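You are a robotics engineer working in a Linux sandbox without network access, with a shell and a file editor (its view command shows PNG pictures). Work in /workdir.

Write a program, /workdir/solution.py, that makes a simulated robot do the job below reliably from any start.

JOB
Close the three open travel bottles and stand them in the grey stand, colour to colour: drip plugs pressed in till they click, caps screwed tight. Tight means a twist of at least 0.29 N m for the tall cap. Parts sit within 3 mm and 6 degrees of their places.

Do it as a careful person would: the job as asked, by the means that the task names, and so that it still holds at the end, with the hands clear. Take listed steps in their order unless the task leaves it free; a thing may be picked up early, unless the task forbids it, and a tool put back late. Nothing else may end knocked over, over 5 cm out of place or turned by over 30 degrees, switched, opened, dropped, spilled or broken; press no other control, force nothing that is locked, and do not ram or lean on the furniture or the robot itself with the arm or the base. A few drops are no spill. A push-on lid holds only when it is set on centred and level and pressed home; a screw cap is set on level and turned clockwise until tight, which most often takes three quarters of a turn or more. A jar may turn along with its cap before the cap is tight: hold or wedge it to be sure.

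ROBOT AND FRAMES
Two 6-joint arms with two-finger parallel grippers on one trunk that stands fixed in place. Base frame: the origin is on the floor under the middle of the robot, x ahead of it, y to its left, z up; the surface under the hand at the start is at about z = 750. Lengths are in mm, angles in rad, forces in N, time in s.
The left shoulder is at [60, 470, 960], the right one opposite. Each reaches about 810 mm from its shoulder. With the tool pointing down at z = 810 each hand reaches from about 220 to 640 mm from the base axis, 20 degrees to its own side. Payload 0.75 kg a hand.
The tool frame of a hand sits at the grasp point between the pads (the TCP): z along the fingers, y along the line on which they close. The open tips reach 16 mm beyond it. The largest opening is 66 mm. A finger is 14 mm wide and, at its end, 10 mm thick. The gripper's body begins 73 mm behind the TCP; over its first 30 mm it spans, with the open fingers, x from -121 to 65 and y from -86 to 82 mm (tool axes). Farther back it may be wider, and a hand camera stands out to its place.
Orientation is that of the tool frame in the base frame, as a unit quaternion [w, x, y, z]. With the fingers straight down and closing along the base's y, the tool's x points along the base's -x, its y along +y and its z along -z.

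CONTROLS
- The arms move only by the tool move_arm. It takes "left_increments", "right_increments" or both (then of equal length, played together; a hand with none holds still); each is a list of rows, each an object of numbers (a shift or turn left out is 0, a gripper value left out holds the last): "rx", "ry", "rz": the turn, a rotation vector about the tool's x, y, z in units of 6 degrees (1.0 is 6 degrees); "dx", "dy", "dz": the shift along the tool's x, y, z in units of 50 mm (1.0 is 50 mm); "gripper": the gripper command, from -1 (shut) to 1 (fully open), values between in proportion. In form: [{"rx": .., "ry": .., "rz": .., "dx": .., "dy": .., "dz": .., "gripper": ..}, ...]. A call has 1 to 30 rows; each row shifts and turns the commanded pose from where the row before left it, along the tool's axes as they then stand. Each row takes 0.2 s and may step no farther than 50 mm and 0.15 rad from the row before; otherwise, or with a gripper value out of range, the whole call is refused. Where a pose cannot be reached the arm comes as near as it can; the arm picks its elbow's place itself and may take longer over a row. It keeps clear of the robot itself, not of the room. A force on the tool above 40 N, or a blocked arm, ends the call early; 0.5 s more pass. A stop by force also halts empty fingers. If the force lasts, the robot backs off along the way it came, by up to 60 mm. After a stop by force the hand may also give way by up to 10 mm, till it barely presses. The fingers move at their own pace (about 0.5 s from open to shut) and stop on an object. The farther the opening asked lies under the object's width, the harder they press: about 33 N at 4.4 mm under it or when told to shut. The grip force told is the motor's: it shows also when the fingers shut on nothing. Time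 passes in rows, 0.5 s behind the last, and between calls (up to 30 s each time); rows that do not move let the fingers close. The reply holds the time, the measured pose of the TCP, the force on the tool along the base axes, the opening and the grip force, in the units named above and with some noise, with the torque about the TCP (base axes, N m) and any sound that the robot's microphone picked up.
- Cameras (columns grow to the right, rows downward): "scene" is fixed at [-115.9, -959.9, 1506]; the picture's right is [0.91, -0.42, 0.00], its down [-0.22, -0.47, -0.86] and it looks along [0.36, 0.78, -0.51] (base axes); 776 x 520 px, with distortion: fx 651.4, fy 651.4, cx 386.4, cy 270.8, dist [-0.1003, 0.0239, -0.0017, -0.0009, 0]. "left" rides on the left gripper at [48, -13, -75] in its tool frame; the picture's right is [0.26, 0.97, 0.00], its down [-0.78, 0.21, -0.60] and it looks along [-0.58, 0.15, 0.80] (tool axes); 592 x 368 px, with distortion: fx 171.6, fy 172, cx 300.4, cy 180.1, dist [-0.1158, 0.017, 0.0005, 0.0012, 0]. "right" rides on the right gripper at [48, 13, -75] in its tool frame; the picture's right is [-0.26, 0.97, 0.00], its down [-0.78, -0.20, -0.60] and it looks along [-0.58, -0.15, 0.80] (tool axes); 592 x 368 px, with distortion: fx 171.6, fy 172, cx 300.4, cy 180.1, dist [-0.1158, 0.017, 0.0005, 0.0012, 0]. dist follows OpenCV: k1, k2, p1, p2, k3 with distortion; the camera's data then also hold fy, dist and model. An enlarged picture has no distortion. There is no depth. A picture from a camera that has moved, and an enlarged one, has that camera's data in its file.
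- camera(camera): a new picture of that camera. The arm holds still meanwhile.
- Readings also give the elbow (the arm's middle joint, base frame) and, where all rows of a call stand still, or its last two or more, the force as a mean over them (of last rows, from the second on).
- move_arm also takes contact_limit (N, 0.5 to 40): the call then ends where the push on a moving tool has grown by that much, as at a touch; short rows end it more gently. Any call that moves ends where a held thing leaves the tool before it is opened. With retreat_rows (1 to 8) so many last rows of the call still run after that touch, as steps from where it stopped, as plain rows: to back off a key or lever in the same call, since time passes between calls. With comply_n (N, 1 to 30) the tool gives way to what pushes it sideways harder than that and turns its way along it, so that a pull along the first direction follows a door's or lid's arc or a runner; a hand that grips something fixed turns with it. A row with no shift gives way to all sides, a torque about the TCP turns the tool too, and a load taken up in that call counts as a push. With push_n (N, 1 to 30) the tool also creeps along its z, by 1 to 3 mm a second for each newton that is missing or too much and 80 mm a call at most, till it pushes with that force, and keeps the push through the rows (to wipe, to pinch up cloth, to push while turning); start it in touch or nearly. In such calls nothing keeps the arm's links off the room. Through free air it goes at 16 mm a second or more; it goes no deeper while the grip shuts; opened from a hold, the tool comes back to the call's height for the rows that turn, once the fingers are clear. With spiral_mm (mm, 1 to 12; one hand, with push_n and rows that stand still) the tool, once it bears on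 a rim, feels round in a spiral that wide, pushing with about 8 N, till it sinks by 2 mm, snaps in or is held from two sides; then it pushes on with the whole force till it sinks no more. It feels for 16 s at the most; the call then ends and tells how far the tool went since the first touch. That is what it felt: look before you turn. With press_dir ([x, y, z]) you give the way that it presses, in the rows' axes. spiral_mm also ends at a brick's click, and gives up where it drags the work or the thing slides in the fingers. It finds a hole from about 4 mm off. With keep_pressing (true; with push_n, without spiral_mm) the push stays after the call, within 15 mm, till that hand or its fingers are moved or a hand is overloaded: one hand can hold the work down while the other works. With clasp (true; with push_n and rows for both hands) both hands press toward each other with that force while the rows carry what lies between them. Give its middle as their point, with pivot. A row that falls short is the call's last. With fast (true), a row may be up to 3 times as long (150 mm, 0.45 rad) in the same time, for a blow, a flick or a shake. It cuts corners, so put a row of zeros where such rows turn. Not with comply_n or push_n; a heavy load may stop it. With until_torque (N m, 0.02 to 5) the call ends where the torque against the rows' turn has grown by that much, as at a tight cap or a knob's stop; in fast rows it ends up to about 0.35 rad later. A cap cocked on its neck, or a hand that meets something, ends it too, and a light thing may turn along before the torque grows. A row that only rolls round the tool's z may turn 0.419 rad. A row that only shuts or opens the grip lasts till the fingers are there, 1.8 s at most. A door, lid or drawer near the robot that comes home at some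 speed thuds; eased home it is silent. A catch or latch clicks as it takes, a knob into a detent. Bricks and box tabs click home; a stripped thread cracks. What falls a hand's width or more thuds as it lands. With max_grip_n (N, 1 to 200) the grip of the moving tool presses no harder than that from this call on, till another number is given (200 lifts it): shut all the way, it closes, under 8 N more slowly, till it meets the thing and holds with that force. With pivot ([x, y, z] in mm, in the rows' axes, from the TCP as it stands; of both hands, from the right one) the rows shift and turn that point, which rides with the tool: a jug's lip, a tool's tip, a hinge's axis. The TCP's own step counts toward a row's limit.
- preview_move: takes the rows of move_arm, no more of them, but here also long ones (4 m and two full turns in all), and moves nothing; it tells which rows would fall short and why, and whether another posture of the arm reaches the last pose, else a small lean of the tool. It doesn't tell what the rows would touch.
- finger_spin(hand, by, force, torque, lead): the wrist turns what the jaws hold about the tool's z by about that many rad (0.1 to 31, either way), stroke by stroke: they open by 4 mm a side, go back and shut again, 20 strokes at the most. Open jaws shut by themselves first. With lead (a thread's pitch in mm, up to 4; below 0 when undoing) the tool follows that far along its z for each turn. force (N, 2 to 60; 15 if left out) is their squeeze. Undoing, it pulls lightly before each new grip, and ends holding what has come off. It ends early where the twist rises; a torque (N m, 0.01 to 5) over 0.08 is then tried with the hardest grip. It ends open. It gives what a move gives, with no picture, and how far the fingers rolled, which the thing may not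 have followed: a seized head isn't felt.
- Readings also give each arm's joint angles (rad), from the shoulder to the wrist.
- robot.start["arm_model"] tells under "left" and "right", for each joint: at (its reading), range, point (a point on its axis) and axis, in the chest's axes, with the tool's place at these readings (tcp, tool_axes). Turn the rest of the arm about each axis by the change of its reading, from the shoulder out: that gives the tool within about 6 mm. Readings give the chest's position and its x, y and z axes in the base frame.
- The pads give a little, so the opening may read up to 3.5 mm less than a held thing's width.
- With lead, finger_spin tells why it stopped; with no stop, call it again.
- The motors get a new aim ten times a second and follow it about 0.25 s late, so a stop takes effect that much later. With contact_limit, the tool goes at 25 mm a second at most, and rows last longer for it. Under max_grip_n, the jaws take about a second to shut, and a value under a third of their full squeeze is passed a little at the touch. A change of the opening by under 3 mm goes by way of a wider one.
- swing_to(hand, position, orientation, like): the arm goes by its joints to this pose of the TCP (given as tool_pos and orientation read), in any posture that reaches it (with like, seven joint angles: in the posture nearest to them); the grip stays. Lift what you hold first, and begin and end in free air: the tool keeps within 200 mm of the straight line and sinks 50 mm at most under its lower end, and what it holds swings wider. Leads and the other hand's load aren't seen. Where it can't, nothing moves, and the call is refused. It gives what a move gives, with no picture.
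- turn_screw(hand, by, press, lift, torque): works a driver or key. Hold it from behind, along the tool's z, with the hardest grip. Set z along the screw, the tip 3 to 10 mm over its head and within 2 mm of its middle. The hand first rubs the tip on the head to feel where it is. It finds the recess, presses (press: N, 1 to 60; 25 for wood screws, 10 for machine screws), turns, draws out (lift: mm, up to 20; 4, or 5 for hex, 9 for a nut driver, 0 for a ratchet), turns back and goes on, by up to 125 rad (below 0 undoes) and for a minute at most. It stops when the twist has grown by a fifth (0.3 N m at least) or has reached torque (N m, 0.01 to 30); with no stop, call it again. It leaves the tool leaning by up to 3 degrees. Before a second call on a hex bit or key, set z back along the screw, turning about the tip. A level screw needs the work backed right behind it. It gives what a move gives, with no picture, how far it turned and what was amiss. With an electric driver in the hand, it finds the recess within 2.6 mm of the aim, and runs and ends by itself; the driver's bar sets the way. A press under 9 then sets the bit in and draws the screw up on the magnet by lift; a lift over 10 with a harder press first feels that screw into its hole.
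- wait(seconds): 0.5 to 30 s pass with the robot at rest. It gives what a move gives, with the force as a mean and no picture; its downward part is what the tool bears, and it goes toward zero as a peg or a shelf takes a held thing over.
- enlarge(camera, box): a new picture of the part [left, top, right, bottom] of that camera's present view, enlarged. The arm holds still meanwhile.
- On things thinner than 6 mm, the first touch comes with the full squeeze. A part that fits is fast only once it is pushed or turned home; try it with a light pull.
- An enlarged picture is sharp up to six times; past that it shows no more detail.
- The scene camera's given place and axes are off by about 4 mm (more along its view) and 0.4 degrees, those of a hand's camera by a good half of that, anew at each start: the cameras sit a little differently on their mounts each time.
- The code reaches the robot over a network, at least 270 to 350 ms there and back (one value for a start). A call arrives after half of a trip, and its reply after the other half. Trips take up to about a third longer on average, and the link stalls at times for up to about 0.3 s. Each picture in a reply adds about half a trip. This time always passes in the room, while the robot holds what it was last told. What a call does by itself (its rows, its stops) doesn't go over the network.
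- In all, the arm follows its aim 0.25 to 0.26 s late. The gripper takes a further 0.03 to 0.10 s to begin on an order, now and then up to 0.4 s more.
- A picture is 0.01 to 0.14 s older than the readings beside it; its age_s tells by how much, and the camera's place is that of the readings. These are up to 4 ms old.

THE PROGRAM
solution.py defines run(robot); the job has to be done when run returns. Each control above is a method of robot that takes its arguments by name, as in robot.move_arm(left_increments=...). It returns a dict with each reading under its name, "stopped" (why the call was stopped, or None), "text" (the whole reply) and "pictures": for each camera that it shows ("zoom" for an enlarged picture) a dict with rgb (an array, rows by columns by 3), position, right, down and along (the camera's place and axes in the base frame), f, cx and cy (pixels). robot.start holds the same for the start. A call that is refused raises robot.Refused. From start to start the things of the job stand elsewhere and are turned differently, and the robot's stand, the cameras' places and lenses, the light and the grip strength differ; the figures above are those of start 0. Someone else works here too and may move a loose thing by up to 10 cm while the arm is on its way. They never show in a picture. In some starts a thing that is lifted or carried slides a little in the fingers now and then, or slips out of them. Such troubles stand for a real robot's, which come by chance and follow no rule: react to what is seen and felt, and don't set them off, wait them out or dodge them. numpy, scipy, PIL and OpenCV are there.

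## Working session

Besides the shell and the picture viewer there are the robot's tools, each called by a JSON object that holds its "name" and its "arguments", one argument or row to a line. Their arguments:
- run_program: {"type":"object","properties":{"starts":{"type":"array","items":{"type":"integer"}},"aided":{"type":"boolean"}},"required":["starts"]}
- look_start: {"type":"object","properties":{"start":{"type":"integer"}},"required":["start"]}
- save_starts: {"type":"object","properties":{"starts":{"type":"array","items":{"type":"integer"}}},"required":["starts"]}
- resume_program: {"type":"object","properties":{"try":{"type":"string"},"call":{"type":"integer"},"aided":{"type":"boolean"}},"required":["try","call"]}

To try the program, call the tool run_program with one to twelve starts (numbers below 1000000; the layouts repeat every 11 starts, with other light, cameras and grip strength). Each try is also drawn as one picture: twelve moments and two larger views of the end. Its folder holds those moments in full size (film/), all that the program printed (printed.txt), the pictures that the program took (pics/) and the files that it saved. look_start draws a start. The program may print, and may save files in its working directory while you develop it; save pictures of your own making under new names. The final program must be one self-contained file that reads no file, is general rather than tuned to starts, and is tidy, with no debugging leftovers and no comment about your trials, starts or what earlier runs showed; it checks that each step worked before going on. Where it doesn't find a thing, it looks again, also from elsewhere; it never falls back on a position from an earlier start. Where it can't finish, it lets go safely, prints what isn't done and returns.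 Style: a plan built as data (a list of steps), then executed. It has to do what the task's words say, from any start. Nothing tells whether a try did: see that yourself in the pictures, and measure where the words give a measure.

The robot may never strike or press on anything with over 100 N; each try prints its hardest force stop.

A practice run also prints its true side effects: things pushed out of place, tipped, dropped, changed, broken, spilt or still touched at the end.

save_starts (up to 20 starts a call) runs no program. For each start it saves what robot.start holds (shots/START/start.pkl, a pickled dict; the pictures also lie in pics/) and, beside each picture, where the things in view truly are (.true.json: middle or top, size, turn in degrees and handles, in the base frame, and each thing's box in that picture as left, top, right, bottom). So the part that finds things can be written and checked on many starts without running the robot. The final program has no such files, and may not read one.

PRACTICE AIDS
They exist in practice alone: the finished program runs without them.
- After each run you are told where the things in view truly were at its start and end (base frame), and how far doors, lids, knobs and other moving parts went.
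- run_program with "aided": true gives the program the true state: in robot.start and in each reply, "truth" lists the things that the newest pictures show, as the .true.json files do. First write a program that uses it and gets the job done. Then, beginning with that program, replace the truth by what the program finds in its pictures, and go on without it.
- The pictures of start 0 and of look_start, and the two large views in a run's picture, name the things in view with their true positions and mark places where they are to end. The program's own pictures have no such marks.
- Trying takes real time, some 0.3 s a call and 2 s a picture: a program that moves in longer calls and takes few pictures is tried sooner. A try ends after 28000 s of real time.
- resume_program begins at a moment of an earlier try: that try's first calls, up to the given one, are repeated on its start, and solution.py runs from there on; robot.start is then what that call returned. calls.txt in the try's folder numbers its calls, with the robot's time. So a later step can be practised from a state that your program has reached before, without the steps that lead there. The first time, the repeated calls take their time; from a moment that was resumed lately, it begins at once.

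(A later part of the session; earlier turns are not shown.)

```bash
cd /workdir/dev; cat p7_handling.py
```

```text
# ---------------------------------------------------------------- handling the parts

SEARCH_OFFSETS = [np.zeros(3)] * 3 + list(circle(6)[[0, 2, 4, 1, 3, 5]] * 1.2)
PRESS_FORCES = (6, 10, 14, 18, 23, 28)
THREAD_PITCH = 3.0
TIGHT_TWIST, FIRM_TWIST, WRIST_DRAG = 0.40, 0.34, 0.07


class Handler:
    """Picks parts up, puts them in their places, presses and turns them."""

    def __init__(self, eyes):
        self.eyes, self.room, self.mover = eyes, eyes.room, eyes.mover
        self.planner = Planner(self.mover)

    @contextmanager
    def trying(self, *reaches):
        """Count a setback against these grips, so that the next attempt leans toward others."""
        try:
            yield
        except Exception:
            self.planner.failures.update((reach.arm, reach.grip, reach.part.key) for reach in reaches)
            raise

    # taking and letting go

    def close_in(self, reach):
        """Shut the fingers on a part, guided by a look from before it and another from around it."""
        arm, part, tool = reach.arm, reach.part, reach.tool
        self.mover.travel(arm, arm.solve(backed_off(tool, part)), reach.grip.opening)
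        seen = self.eyes.confirm(arm, part)
        if norm(seen.middle - part.middle) > 8 or angle_between(seen.axis, part.axis) > 20 * DEG:
            raise Setback(f"{part} has been moved")
        part, tool = seen, aligned(tool, part, seen)
        arm.retreat = backed_off(tool, part)
        if norm(gap(arm.pose, arm.retreat)[:3]) > 4:
            arm.go(arm.retreat, 60)
        arm.go(blend(tool, arm.retreat, 0.2), 60)
        seen = self.eyes.confirm(arm, part, 3, 0.02)
        if norm(seen.middle - part.middle) > 5:
            raise Setback(f"{part} has been moved")
        part, tool = seen, aligned(tool, part, seen)
        arm.inch(blend(tool, backed_off(tool, part), 0.09), PADS)
        arm.inch(tool, PADS, 0)
        if norm(carry(arm.pose, PADS) - carry(tool, PADS)) > 6:
            raise Setback(f"the fingers do not get to {part}")
        self.grasp(arm, reach.grip, part)
        return part

    def grasp(self, arm, grip, part):
        arm.shut()
        if abs(arm.width - grip.width) > 2.5:
            raise Setback(f"the fingers did not close on {part}")

    def pick(self, reach):
        arm = reach.arm
        self.mover.rest(self.mover.other(arm))
        part = self.close_in(reach)
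        held = part.moved(inverse(arm.pose))
        square = frame(turn_onto(held.axis, held.axis * [1, 0, 1]) @ held.pose[:3, :3], held.foot * [1, 0, 1])
        arm.load, arm.origin = replace(held, pose=square), replace(reach, part=part, tool=arm.pose)
        self.room.forget(part)

    def lift(self, arm):
        arm.go(shifted(arm.pose, UP * LIFT[arm.load.kind]), 70)
        arm.retreat = None
        self.check_hold(arm)

    def check_hold(self, arm):
        if not arm.holds_load():
            raise Setback(f"{arm.load} has slipped out of the fingers")

    def let_go(self, arm):
        """Open the fingers, draw them back, and tell where their load was left."""
        left = arm.load and arm.carried
        arm.relax()
        arm.open(arm.opening)
        if left:
            arm.load, arm.retreat = None, backed_off(arm.pose, left)
            self.room.note(left)
        if arm.retreat is not None:
            back, arm.retreat = arm.retreat, None
            arm.go(back, 60)
        return left

    def bring_to(self, arm, pose):
        self.mover.travel(arm, arm.solve(pose))
        self.check_hold(arm)
        self.eyes.check_load(arm)

    def put_down(self, reach):
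        arm = reach.arm
        self.bring_to(arm, reach.above)
        tool = aligned(reach.tool, arm.load.moved(reach.tool), reach.part)
        arm.go(shifted(tool, UP * 6), 60)
        arm.go(shifted(tool, -UP * 1.5), 20, 0)
        return self.eyes.confirm(arm, self.room.at_rest(self.let_go(arm).righted()), 6, 0.1)

    def make_room(self, plan, depth=0):
        """Plan a move, setting aside the loose parts that are in its way."""
        for _ in range(4):
            move = plan()
            if not move.blockers:
                return move
            if depth > 1:
                break
            key, keep_clear = move.blockers[0].key, np.r_[move.first.points, move.second.points]
            self.carry_out(self.make_room(lambda: self.planner.aside(self.room.parts[key], keep_clear), depth + 1))
        raise Setback("other parts stay in the way")

    def carry_out(self, move):
        """Take a part along a move; on the table it is let go, in its seat it stays held."""
        with self.trying(move.first):
            self.pick(move.first)
            self.lift(move.first.arm)
            (self.put_down if self.room.is_loose(move.second.part) else self.insert)(move.second)

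    def bring(self, kind, colour):
        """Take a part to its seat, with stops on the table if need be; gives the arm, still holding it."""
        for _ in range(6):
            move = self.make_room(lambda: self.planner.toward_seat(self.room.parts[kind, colour]))
            self.carry_out(move)
            if move.first.arm.load:
                return move.first.arm
        raise Setback(f"the {colour} {kind} does not get to its place")

    # fitting

    def lookout(self, reach):
        """A pose above a seat from which the camera sees the neck past the fingers and the load."""
        arm, seat = reach.arm, reach.part
        if seat.kind == "bottle":
            return reach.above
        mouth = seat.foot + UP * SEAT_DEPTH[seat.kind]

        def merit(pose):
            sightline = unit(carry(pose, arm.mount[:3, 3]) - mouth)
            return (self.eyes.plain_share(arm, pose, mouth + circle(24) * 14) + 0.5 * sightline[2]
                    - norm(gap(pose, reach.above)[:3]) / 150)

        above = arm.solve(reach.above)
        poses = [shifted(reach.above, way * far) for far in (0, 18, 30, 42) for way in circle(12 if far else 1)]
        for pose in sorted(poses, key=merit, reverse=True):
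            joints = arm.true.solve(pose, 0.2)
            if steady([above, joints], 0.5) and self.mover.clearance(arm, joints, arm.width, arm.load) > 8:
                return pose
        return reach.above

    def line_up(self, arm, tool):
        """Come down to just above a seat's rim in small steps, till the load's foot is over its middle."""
        rim, foot = shifted(tool, UP * SEAT_DEPTH[arm.load.kind]), arm.load.foot
        for _ in range(3):
            arm.go(shifted(rim, UP * 25), 80)
            arm.go(shifted(rim, UP * 14), 40)
            for height in (10, 6.5, 3):
                arm.inch(shifted(rim, UP * height), foot)
            if norm((arm.carried.foot - carry(tool, foot))[:2]) < 0.6:
                break

    def sink(self, arm, tool):
        """Lower the load step by step till something bears it."""
        arm.heard = ""
        for height in np.arange(SEAT_DEPTH[arm.load.kind] - 1.5, -9, -4.5):
            arm.inch(shifted(tool, UP * height), arm.load.foot, 0)
            if arm.carried.rise > height + 4 or arm.carried.rise < -4.5:
                break

    def insert(self, reach):
        arm, kind = reach.arm, reach.part.kind
        for offset in SEARCH_OFFSETS:
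            self.bring_to(arm, self.lookout(reach))
            seat = self.eyes.find_seat(arm, *reach.part.key)
            tool = aligned(reach.tool, arm.load.moved(reach.tool), seat.shifted(offset))
            self.line_up(arm, tool)
            self.check_hold(arm)
            arm.retreat = backed_off(tool, seat)
            self.sink(arm, tool)
            if kind == "plug" and arm.carried.rise > -4.5:
                self.press(arm)
            if arm.heard_click() or abs(arm.carried.rise) < 4.5:
                return
            arm.go(shifted(tool, UP * (SEAT_DEPTH[kind] + 9)), 40)
            if kind == "plug" and self.eyes.is_lifted(arm, self.room.seat("bottle", seat.colour)):
                return self.sink(arm, tool)
            arm.go(shifted(tool, UP * LIFT[kind]), 60)
            arm.retreat = None
        raise Setback(f"{arm.load} keeps catching on the rim")

    def press(self, arm):
        """Push the held plug down harder and harder till it clicks, but only lightly on the rim."""
        joints = arm.solve(shifted(arm.pose, -UP * 1.5))
        for force in PRESS_FORCES:
            on_rim = arm.carried.rise > SEAT_DEPTH["plug"] - 1.5
            if arm.heard_click() or arm.carried.rise < -4.5 or (on_rim and force > 10):
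                break
            arm.follow([joints] * 2, 0, force)

    def press_again(self, plug):
        """Take hold of a plug that is already in the neck and press it; gives the arm, still holding it."""
        reach = self.planner.regrip(plug)
        with self.trying(reach):
            self.pick(reach)
        arm = reach.arm
        arm.heard = ""
        if arm.carried.tilt > 3 * DEG:
            arm.go(aligned(arm.pose, arm.carried, self.room.seat(*plug.key).shifted(UP * arm.carried.rise)), 20, 0)
        self.press(arm)
        return arm

    # screwing

    def screw(self, move):
        """Turn the cap stroke by stroke till both hands feel it tight."""
        holder, worker = move.first.arm, move.second.arm
        self.mover.rest(worker)
        self.close_in(move.first)
        cap = self.close_in(move.second)
        start = aligned(move.second.tool, move.second.part, cap.stood_up())
        holder.read(worker.reply)
        slack, turned, firm = holder.moment[2], 0.0, 0.0

        def joints(angle, total):
            drop = np.clip(cap.rise + THREAD_DEPTH, 0, THREAD_PITCH * total / (2 * np.pi))
            spin = frame(rot_z(-angle), cap.middle - UP * drop) @ frame(np.eye(3), -cap.middle)
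            return worker.solve(spin @ start)

        twist = 0.0
        while turned < 5 * np.pi:
            angle = 0.0
            while angle < move.sweep - 0.01:
                step = min(move.sweep - angle, (7.5 if twist > 0.1 else 15) * DEG)
                worker.follow([joints(angle + share, turned + share) for share in (step / 2, step)], 0, 3)
                holder.read(worker.reply)
                angle, turned = angle + step, turned + step
                twist = min(worker.moment[2] - WRIST_DRAG, slack - holder.moment[2] + WRIST_DRAG * 2)
                firm += step * (twist > FIRM_TWIST)
                if twist > TIGHT_TWIST or firm > 45 * DEG:
                    return turned
            worker.relax()
            worker.open(worker.opening)
            backs = np.linspace(angle, 0, round(angle / (7.5 * DEG)) + 1)[1:]
            worker.follow([joints(back, turned) for back in backs])
            regrip = worker.true.pose(joints(0, turned))
            if norm(gap(worker.pose, regrip)[:3]) > 1.2:
                worker.inch(regrip, PADS)
            self.grasp(worker, move.second.grip, cap)
        raise Setback(f"{cap} does not get tight")
```

```bash
cd /workdir/dev; cat p8_job.py
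```

```text
# ---------------------------------------------------------------- the job

@dataclass(frozen=True)
class Step:
    action: str
    subject: str
    words: str
    tidies_up: bool = False

    def __str__(self):
        return self.words.format(self.subject)


PREPARATION = [Step("find_stand", "", "find the stand"),
               *(Step("calibrate", side, "tie the {} hand and its camera to the stand") for side in SIDES),
               Step("find_parts", "", "find the bottles, plugs and caps")]
CLOSING = (("stand_bottle", "stand the {} bottle in its hole"),
           ("press_plug", "press the {} drip plug in till it clicks"),
           ("set_cap", "set the {} cap on its bottle"),
           ("screw_cap", "screw the {} cap tight"))
FARTHEST_HOLD = 722.0
ATTEMPTS = 10


class Job:
    """The steps of the job. Each checks its result and may be begun again after a setback."""

    def __init__(self, robot):
        self.robot = robot
        self.arms = {side: Arm(robot, side) for side in SIDES}
        self.eyes = Eyes(robot, self.arms)
        self.room = self.handler = None
        self.tight = set()

    def closing_plan(self):
        """Bottle by bottle toward the farther arm, which holds each from the side that is still free."""
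        holder = max(self.arms.values(), key=lambda arm: arm.distance_to(self.room.stand.centre))
        order = sorted(COLOURS, key=lambda colour: -holder.distance_to(self.room.stand.hole(colour)))
        plan = [Step(action, colour, words) for colour in order for action, words in CLOSING]
        if holder.distance_to(self.room.stand.hole(order[0])) > FARTHEST_HOLD:
            plan.insert(len(CLOSING), Step("move_home", order[0], "move the {} bottle to its own hole", True))
            plan.insert(0, Step("borrow_hole", order[0], "use the middle hole for closing the {} bottle"))
        return plan

    def execute(self, plan):
        """Do the steps in turn and give those left undone; a failure ends the work on its bottle."""
        undone = []
        for step in plan:
            blocked = any(failed.subject not in COLOURS or failed.subject == step.subject for failed in undone)
            if (blocked and not step.tidies_up) or not self.attempt(step):
                undone.append(step)
        return undone

    def attempt(self, step):
        for _ in range(ATTEMPTS):
            try:
                getattr(self, step.action)(step.subject)
                return True
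            except (Setback, self.robot.Refused) as reason:
                print(f"Setback while trying to {step}: {reason}")
                self.free_hands()
        return False

    def free_hands(self):
        """Put back what is still held, open the fingers and draw the hands away, the upper one first."""
        for _ in range(3 if self.handler else 0):
            try:
                for arm in sorted(self.arms.values(), key=lambda arm: -arm.pose[2, 3]):
                    self.free_hand(arm)
                for arm in sorted(self.arms.values(), key=lambda arm: -arm.pose[2, 3]):
                    self.eyes.mover.rest(arm)
                return
            except (Setback, self.robot.Refused) as reason:
                print(f"Setback while freeing the hands: {reason}")

    def free_hand(self, arm):
        arm.read(self.robot.wait(seconds=0.5))
        if not arm.holds_load():
            arm.load = None
        if arm.load and arm.retreat is None:
            self.handler.put_down(arm.origin)
        elif arm.load or arm.retreat is not None:
            self.handler.let_go(arm)

    # preparation

    def find_stand(self, _):
        self.eyes.find_stand()
        self.room, self.handler = self.eyes.room, Handler(self.eyes)

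    def calibrate(self, side):
        self.eyes.calibrate(self.arms[side])

    def find_parts(self, _):
        self.eyes.search(itertools.product(PROFILES, COLOURS))

    # closing a bottle

    def locate(self, kind, colour):
        if (kind, colour) not in self.room.parts:
            self.eyes.search([(kind, colour)])
        if (kind, colour) not in self.room.parts:
            raise Setback(f"the {colour} {kind} is not in sight")
        return self.room.parts[kind, colour]

    def fetch(self, kind, colour):
        self.eyes.review()
        self.locate(kind, colour)
        return self.handler.bring(kind, colour)

    def leave_seated(self, arm):
        left = self.handler.let_go(arm)
        if not self.room.is_seated(self.eyes.confirm(arm, left, 3, 0.03)):
            raise Setback(f"{left} does not sit in its place")

    def stand_bottle(self, colour):
        if not self.room.is_seated(self.locate("bottle", colour)):
            fitted = ["plug"] * (colour in self.room.plugged) + ["cap"] * (colour in self.tight)
            for kind in fitted:
                self.room.parts.pop((kind, colour), None)
            self.leave_seated(self.fetch("bottle", colour))
            for kind in fitted:
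                self.room.note(self.room.seat(kind, colour))

    def borrow_hole(self, colour):
        """Where one arm cannot get to a hole, its bottle is closed in the middle one."""
        self.room.borrowed[colour] = COLOURS[1]

    def move_home(self, colour):
        self.room.borrowed.clear()
        self.stand_bottle(colour)

    def press_plug(self, colour):
        self.stand_bottle(colour)
        if colour in self.room.plugged:
            return
        plug = self.locate("plug", colour)
        in_neck = self.room.is_in_neck(plug)
        arm = self.handler.press_again(plug) if in_neck else self.fetch("plug", colour)
        if arm.heard_click():
            self.room.plugged.add(colour)
        self.leave_seated(arm)
        if colour not in self.room.plugged and not in_neck:
            raise Setback(f"{plug} did not click")
        self.room.plugged.add(colour)

    def set_cap(self, colour):
        if not self.room.is_seated(self.locate("cap", colour)):
            self.press_plug(colour)
            if not self.room.is_seated(self.locate("plug", colour)):
                self.room.plugged.discard(colour)
                raise Setback(f"the {colour} plug is not home")
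            self.leave_seated(self.fetch("cap", colour))

    def screw_cap(self, colour):
        self.stand_bottle(colour)
        self.set_cap(colour)
        self.eyes.review()
        handler, parts = self.handler, self.room.parts
        move = handler.make_room(lambda: handler.planner.screwing(parts["bottle", colour], parts["cap", colour]))
        with handler.trying(move.first, move.second):
            handler.screw(move)
        self.tight.add(colour)
        for arm in (move.second.arm, move.first.arm):
            handler.let_go(arm)
        cap = self.eyes.confirm(move.second.arm, parts["cap", colour].shifted(-UP * 2), 4, 0.03)
        if not self.room.is_in_line(cap) or cap.rise > -THREAD_DEPTH / 2:
            raise Setback(f"{cap} has not gone down square")
        for kind in ("bottle", "plug"):
            seat = self.room.seat(kind, colour)
            self.room.note(seat.shifted((cap.middle - seat.middle) * [1, 1, 0]))


def run(robot):
    job = Job(robot)
    undone = job.execute(PREPARATION)
    undone = undone + [Step("", "", "close the bottles")] if undone else job.execute(job.closing_plan())
    job.free_hands()
    for step in undone:
        print(f"Not done: {step}")
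    if not undone:
        print("All three bottles are closed and stand in their holes.")
```

```bash
cd /workdir/dev; cat p3_arm.py p4_paths.py
```

```text
# ---------------------------------------------------------------- one arm

FULL_OPENING = 66.0
JOINT_STIFFNESS = np.array([65.0, 235.0, 190.0, 25.0, 100.0, 25.0]) * 1000
JOINT_TOLERANCE = np.array([0.4, 0.4, 0.6, 1.5, 1.2, 3.0]) / 1000
ROWS_TILL_DRIFT = 200


class Arm:
    """One arm: its readings, the pose it was told, and the calibration that links them to the room."""

    def __init__(self, robot, side):
        self.robot, self.side = robot, side
        start = robot.start
        chest = frame(np.array(start["chest axes"]).T, start["chest position"])
        self.told = Chain(start["arm_model"][side], chest)
        self.true = Chain(start["arm_model"][side], chest)
        self.lens = View(start["pictures"][side])
        self.heard = ""
        self.read(start)
        self.told_mount = inverse(self.told.pose(self.joints)) @ self.lens.told
        self.mount = self.told_mount
        self.aim = self.joints.copy()
        self.way = np.zeros(6)
        self.trim = np.zeros((2, 6))
        self.sightings = []
        self.in_step, self.rows_played = False, 0
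        self.load = self.origin = self.retreat = None
        self.opening = FULL_OPENING
        self.rest = self.told.solve(frame(hand_axes(0), self.told.shoulder * [1, 1, 0] + [290, 0, 1030]))

    # readings

    def read(self, reply):
        self.reply = reply
        self.heard += str(reply.get("heard") or "")
        w, x, y, z = reply[f"{self.side}_orientation"]
        pose = frame(Rotation.from_quat([x, y, z, w]).as_matrix(), reply[f"{self.side}_tool_pos"])
        joints = np.array(reply[f"{self.side}_joint angles"])[Chain.JOINTS]
        self.joints = self.refined(joints, pose, 8e-4)
        self.width = reply[f"{self.side}_width"]
        self.force = np.array(reply[f"{self.side}_wrist_force"], float)
        self.moment = np.array(reply[f"{self.side}_moment"], float)

    def refined(self, joints, pose, turn_noise):
        weight = 1 / np.repeat([0.1, turn_noise], 3)
        slope = np.r_[self.told.jacobian(joints) * weight[:, None], np.eye(6) / 5e-4]
        error = np.r_[gap(self.told.pose(joints), pose) * weight, np.zeros(6)]
        return joints + np.linalg.lstsq(slope, error, rcond=None)[0]

    @property
    def pose(self):
        return self.true.pose(self.joints)

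    @property
    def carried(self):
        return self.load.moved(self.pose)

    def holds_load(self):
        return self.load is not None and self.width > self.origin.grip.width - 4

    def heard_click(self):
        return "snap" in self.heard or "click" in self.heard

    def heading_to(self, point):
        return bearing(point - self.true.shoulder)

    def distance_to(self, point):
        return norm((point - self.true.shoulder)[:2])

    def solve(self, pose):
        joints = self.true.solve(pose, 0.1)
        if joints is None:
            raise Setback(f"the {self.side} arm cannot reach {pose[:3, 3].round()}")
        return joints

    # pictures

    def look(self, points=None, margin=0.0):
        """A picture from the hand, enlarged to the points and so many millimetres around them."""
        self.lens.pose = self.pose @ self.mount
        view = take_picture(self.robot, self.side, self.lens, points, margin)
        view.joints = self.refined(self.joints, view.told @ inverse(self.told_mount), 2e-4)
        self.place(view)
        return view

    def place(self, view):
        view.tool = self.true.pose(view.joints)
        view.pose = view.tool @ self.mount

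    def sight_stand(self, view, stand):
        """Keep what a picture of the stand tells of the camera's true pose."""
        seen, score = spot_stand(view, stand.centre, 70)
        starts = [view.pose] * (len(self.sightings) > 2) + [stand_as_seen(stand, seen) @ view.pose] * (score > 0.3)
        fits = [fit_to_stand(view, stand, start, [30] * 3 + [0.1] * 3) for start in starts]
        pose, curvature, share = max(fits, key=lambda fit: fit[2], default=(None, None, 0))
        if share < 0.5:
            return False
        spread = np.linalg.inv(curvature + np.eye(6) * 1e-6) + np.diag([0.4] * 3 + [0.003] * 3) ** 2
        weight = np.linalg.cholesky(np.linalg.inv(spread)).T
        self.sightings.append((view.joints, pose, stand.centre, weight))
        return True

    def calibrate(self, mount_shift=None):
        """Fit the joints' zeros, the base and the camera's mount to the sightings of the stand."""
        prior = np.array([0.02] * 3 + [0.035] * 3 + [20, 20, 5, 0.015, 0.015, 0.05] + [2.5] * 3 + [0.005] * 3)
        expected = np.zeros(len(prior))
        if mount_shift is not None:
            expected[12:15], prior[12:15] = mount_shift, 0.3

        def adopt(x):
            self.true.zero = x[:6]
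            self.true.base = self.told.base @ nudge(x[6:12])
            self.mount = shifted(self.told_mount @ nudge(np.r_[0, 0, 0, x[15:]]), x[12:15])

        def misfit(scaled):
            adopt(expected + scaled * prior)
            errors = [scaled]
            for joints, pose, centre, weight in self.sightings:
                change = self.true.pose(joints) @ self.mount @ inverse(pose)
                errors.append(weight @ np.r_[carry(change, centre) - centre, turn_of(change)])
            return np.concatenate(errors)

        fit = least_squares(misfit, np.zeros(len(prior)), loss="soft_l1", f_scale=2.5)
        errors = np.linalg.norm(misfit(fit.x)[len(prior):].reshape(-1, 6), axis=1)
        if len(errors) > 4 and errors.max() > 6:
            del self.sightings[errors.argmax()]
            return self.calibrate(mount_shift)
        return errors

    # motion

    def lead(self, joints, way):
        """How far the aim has to lie ahead of each joint, against weight and friction."""
        elbow, wrist, tool = self.told.links(joints)
        outward = unit((wrist - self.told.shoulder) * [1, 1, 0])
        arm, fore, hand = ((b - a) @ outward for a, b in
                           ((self.told.shoulder, wrist), (elbow, wrist), (wrist, tool[:3, 3])))
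        sag = np.array([0, 0.039 * arm + 0.012 * hand, 0.036 * fore + 0.01 * hand, 0, 0.022 * hand, 0])
        drag = np.array([4.5, 2 + 0.56 * sag[1], 7.0, 2.0, 2.5, 5.5])
        trim = self.trim.mean(0) + way * (self.trim[0] - self.trim[1]) / 2
        return (way * drag - sag) / 1000 + trim

    def aims_for(self, path):
        """The aims that lead the joints along a path, with the slack taken up first."""
        aims, previous = [], self.joints
        for joints in path:
            step = joints - previous
            moving = abs(step) > JOINT_TOLERANCE
            way = np.where(moving, np.sign(step), self.way)
            if not aims and (way != self.way).any():
                slack = previous + self.lead(previous, np.where(way != self.way, 0.6 * way, way))
                aims.append(np.where(way != self.way, slack, self.aim))
            self.way, previous = way, np.where(moving, joints, previous)
            aims.append(joints + self.lead(joints, way))
        return aims

    def rows_for(self, aims):
        rows, pose = [], self.told.pose(self.aim)
        for aim in aims:
            target = self.told.pose(aim)
            step = gap(pose, target)
            count = int(max(norm(step[:3]) / 48, norm(step[3:]) / 0.147)) + 1
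            start = pose
            for k in range(1, count + 1):
                after = blend(start, target, k / count)
                local = inverse(pose) @ after
                values = np.r_[local[:3, 3] / 50, turn_of(local) / (6 * DEG)]
                rows.append(dict(zip(("dx", "dy", "dz", "rx", "ry", "rz"), map(float, values))))
                pose = after
            self.aim = aim
        return rows

    def send(self, rows, **options):
        """Play rows; a call that ends early leaves the told pose unknown."""
        self.rows_played += len(rows)
        for first in range(0, len(rows), 30):
            self.read(self.robot.move_arm(**{f"{self.side}_increments": rows[first:first + 30]}, **options))
            if self.reply["stopped"]:
                self.in_step = False
                return False
        return True

    def swing(self, joints):
        """Go by the joints, which makes the told pose known again. The robot refuses this close to things."""
        way = np.where(abs(joints - self.joints) > 2e-3, np.sign(joints - self.joints), 0)
        aim = joints + self.lead(joints, way)
        pose = self.told.pose(aim)
        x, y, z, w = Rotation.from_matrix(pose[:3, :3]).as_quat()
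        try:
            self.read(self.robot.swing_to(hand=self.side, position=pose[:3, 3].tolist(),
                                          orientation=[w, x, y, z], like=np.insert(aim, 2, 0).tolist()))
        except self.robot.Refused:
            return False
        self.aim, self.way, self.in_step, self.rows_played = aim, way, not self.reply["stopped"], 0
        if not self.in_step:
            raise Setback(f"the {self.side} arm was stopped: {self.reply['stopped']}")
        return True

    def follow(self, path, learn=0.5, push=0.0):
        """Follow joints, pushing down with a force; in free air, learn from the error that is left."""
        if not self.in_step and not self.swing(self.joints):
            self.way, self.in_step, self.rows_played = np.zeros(6), True, ROWS_TILL_DRIFT
            self.aim = self.joints + self.lead(self.joints, self.way)
        moving = abs(path[-1] - self.joints) > JOINT_TOLERANCE
        aims = np.array(self.aims_for(path)) - self.told.jacobian(path[-1])[2] * push / JOINT_STIFFNESS
        if not self.send(self.rows_for(aims)):
            raise Setback(f"the {self.side} arm was stopped: {self.reply['stopped']}")
        error = np.clip(path[-1] - self.joints, -0.005, 0.005) * moving
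        self.trim = np.clip(self.trim + learn * error * [self.way > 0, self.way < 0], -0.012, 0.012)

    def line(self, pose, speed=120.0):
        """The joint path of a straight move, eased at both ends."""
        here = self.pose
        step = gap(here, pose)
        count = int(max(norm(step[:3]) / speed, norm(step[3:]) / 0.55) / 0.2 * 1.25) + 2
        shares = np.arange(1, count + 1) / count
        shares = shares - np.sin(2 * np.pi * shares) / (2 * np.pi) * 0.35
        return [self.solve(blend(here, pose, share)) for share in shares]

    def go(self, pose, speed=120.0, learn=0.5):
        self.follow(self.line(pose, speed), learn)

    def inch(self, pose, point, learn=0.6):
        """A small step that brings a point of the tool exactly to where the pose has it.

        The big joints have wide slack, so where they would have to turn back the wrist stands in.
        """
        joints = self.solve(pose)
        slope = self.true.jacobian(joints)
        slope = np.r_[slope[:3] + np.cross(slope[3:].T, pose[:3, :3] @ point).T, slope[3:] * 25]
        back = (joints - self.joints) * self.way < 0
        for held in ([0] + [k for k in (1, 2) if back[k]], [0]):
            change = np.zeros(6)
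            change[held] = (self.joints - joints)[held]
            change[change == 0] = np.linalg.lstsq(slope[:, change == 0], -slope @ change, rcond=None)[0]
            error = slope @ change
            if abs(change).max() < 0.04 and norm(error[:3]) < 0.2 and norm(error[3:]) < 0.5:
                joints, self.way[0] = joints + change, 0
                break
        self.follow([(self.joints + joints) / 2, joints], learn)

    def glide(self, leg):
        """Follow joints, eased at both ends."""
        shares = np.linspace(0, 1, int(len(leg) * 0.8) + 3)[1:]
        places = (shares - np.sin(2 * np.pi * shares) / (2 * np.pi) * 0.3) * (len(leg) - 1)
        if len(leg) > 1:
            self.follow(np.array([np.interp(places, np.arange(len(leg)), q) for q in leg.T]).T)

    def run_leg(self, leg):
        """Follow a leg of a route and tell whether that worked; only a swing gets past a straight wrist."""
        leg = np.array(leg)
        straight = np.flatnonzero(abs(leg[:, 4]) < 0.3)
        if len(straight):
            first, last = max(straight[0] - 1, 0), min(straight[-1] + 1, len(leg) - 1)
            self.glide(leg[:first + 1])
            swung = self.swing(leg[last])
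            if not swung and leg[first:, 4].min() < 0.1 and leg[first:, 4].max() > -0.1:
                return False
            leg = leg[last if swung else first:]
        self.glide(leg)
        if abs(self.joints - leg[-1]).max() > 0.06 or self.rows_played > ROWS_TILL_DRIFT:
            self.swing(leg[-1])
        return abs(self.joints - leg[-1]).max() < 0.2

    def relax(self):
        """Stop pushing and twisting, so that the hand stays put when it lets go."""
        if self.in_step:
            self.way = np.zeros(6)
            self.send(self.rows_for([self.joints + self.lead(self.joints, self.way)] * 2))

    def open(self, opening):
        self.opening = opening
        self.send([{"gripper": 2 * opening / FULL_OPENING - 1}])

    def shut(self):
        self.send([{"gripper": -1.0}, {}])


def take_picture(robot, camera, lens, points=None, margin=0.0):
    if points is not None:
        around = np.r_[np.eye(3), -np.eye(3)] * margin
        pixels = lens.project(np.reshape(points, (-1, 1, 3)) + around).reshape(-1, 2)
        low, high = pixels.min(0), pixels.max(0)
        half = np.maximum((high - low) / 2, lens.size / 12)
        middle = np.clip((low + high) / 2, np.minimum(half, lens.size / 2),
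                         np.maximum(lens.size - half, lens.size / 2))
        box = np.r_[np.maximum(middle - half, 0), np.minimum(middle + half, lens.size)]
        if (half < 0.42 * lens.size).all():
            reply = robot.enlarge(camera=camera, box=[int(round(v)) for v in box])
            return View(reply["pictures"]["zoom"])
    return View(robot.camera(camera=camera)["pictures"][camera])


# ---------------------------------------------------------------- moving clear of things

def segment_distance(points, a, b):
    share = np.clip((points - a) @ (b - a) / ((b - a) @ (b - a)), 0, 1)
    return np.linalg.norm(points - a - share[:, None] * (b - a), axis=1)


def body_points(arm, joints, opening):
    """Points over the gripper and along the forearm."""
    elbow, wrist, tool = arm.true.links(joints)
    forearm = wrist + np.outer(np.linspace(0, 0.7, 5), elbow - wrist) - UP * 35
    return np.r_[carry(tool, Hand(arm.side, round(opening)).skin), forearm]


def gap_to_arm(points, arm, joints, opening):
    """The least distance of points from an arm in a posture."""
    elbow, wrist, tool = arm.true.links(joints)
    near = points[segment_distance(points, wrist, tool[:3, 3]) < 170]
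    least = Hand(arm.side, round(opening)).distance(tool, near).min() if len(near) else 45.0
    return min(least, segment_distance(points, wrist, elbow).min() - 45,
               segment_distance(points, elbow, arm.true.shoulder).min() - 55)


def reach_for(arm, pose):
    """Joints for a pose, drawn in toward the shoulder as far as the arm's length demands."""
    inward = -level(arm.heading_to(pose[:3, 3]))
    for back in range(0, 130, 10):
        joints = arm.true.solve(shifted(pose, inward * back), 0.35)
        if joints is not None:
            return joints
    return None


def steady(path, most=0.35):
    """Whether a path of joints is complete and without jumps."""
    return all(q is not None for q in path) and abs(np.diff(path, axis=0)).max() < most


def joint_leg(arm, start, end):
    count = int(max(abs(end - start).max() / 0.1,
                    norm(gap(arm.true.pose(start), arm.true.pose(end))[:3]) / 22)) + 1
    return [start + (end - start) * share for share in np.linspace(0, 1, count + 1)]


def straight_leg(arm, start, end):
    first, last = arm.true.pose(start), arm.true.pose(end)
    step = gap(first, last)
    count = int(max(norm(step[3:]) / 0.1, norm(step[:3]) / 22)) + 1
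    leg = [start] + [arm.true.solve(blend(first, last, (k + 1) / count), 0.1) for k in range(count)]
    return leg if steady(leg) and abs(np.array(leg)[:, 4]).min() > 0.25 else None


class Mover:
    """Finds and follows ways for the arms through the room."""

    def __init__(self, arms, room):
        self.arms, self.room = arms, room

    def other(self, arm):
        return self.arms[SIDES[1 - SIDES.index(arm.side)]]

    def clearance(self, arm, joints, opening, load=None, alone=False):
        """Room left around an arm and its load, which is a part posed in the tool's frame."""
        points = body_points(arm, joints, opening)
        if load is not None:
            points = np.r_[points, carry(arm.true.pose(joints), load.points())]
        least = self.room.clearance(points)
        if alone:
            return least
        other = self.other(arm)
        return min(least, gap_to_arm(points, other, other.joints, other.width) - 3)

    def route(self, arm, start, goal, opening, load=None, alone=False, lowest=0):
        """Legs of joints from one posture to another, as low as is safe, or None."""
        ends = [self.clearance(arm, q, opening, load, alone=alone) for q in (start, goal)]
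        spots = [arm.true.pose(q)[:3, 3] for q in (start, goal)]
        most_tilt = load and max(load.moved(arm.true.pose(q)).tilt for q in (start, goal)) + 10 * DEG

        def safe(joints):
            pose = arm.true.pose(joints)
            need = min([14.0] + [end - 1 + 0.15 * norm(pose[:3, 3] - spot) for end, spot in zip(ends, spots)])
            spills = load is not None and load.kind == "bottle" and load.moved(pose).tilt > most_tilt
            return not spills and self.clearance(arm, joints, opening, load, alone=alone) >= need

        def leg(a, b):
            for option in (straight_leg(arm, a, b), joint_leg(arm, a, b)):
                if option is not None and all(safe(q) for q in option[1:]):
                    return option
            return None

        def raised(joints, height):
            pose = arm.true.pose(joints)
            return joints if pose[2, 3] > height - 5 else reach_for(arm, shifted(pose, UP * (height - pose[2, 3])))

        heights = [(z, []) for z in (0, 870, 900, 930, 960, 1000, 1040)] + [(940, [arm.rest]), (1020, [arm.rest])]
        for detour in ([raised(start, z), *via, raised(goal, z)] for z, via in heights if z >= lowest):
            if any(q is None for q in detour):
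                continue
            stops, legs = [start, *detour, goal], []
            for a, b in zip(stops, stops[1:]):
                if abs(a - b).max() > 1e-6:
                    legs.append(leg(a, b))
                    if legs[-1] is None:
                        break
            else:
                return legs
        return None

    def travel(self, arm, goal, opening=None):
        width = arm.width if opening is None else max(opening, arm.width)
        for lowest in (0, 950, 1010):
            legs = self.route(arm, arm.joints, goal, width, arm.load, lowest=lowest)
            if legs is not None and all(arm.run_leg(leg) for leg in legs):
                break
        else:
            raise Setback(f"the {arm.side} arm has no clear way")
        if opening is not None and abs(opening - arm.width) > 3:
            arm.open(opening)

    def rest(self, arm):
        """Send an arm to its resting place, after the other one if that is in its way."""
        if abs(arm.joints - arm.rest).max() > 0.05:
            if self.route(arm, arm.joints, arm.rest, arm.width, arm.load) is None:
                self.travel(self.other(arm), self.other(arm).rest)
            self.travel(arm, arm.rest)
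```

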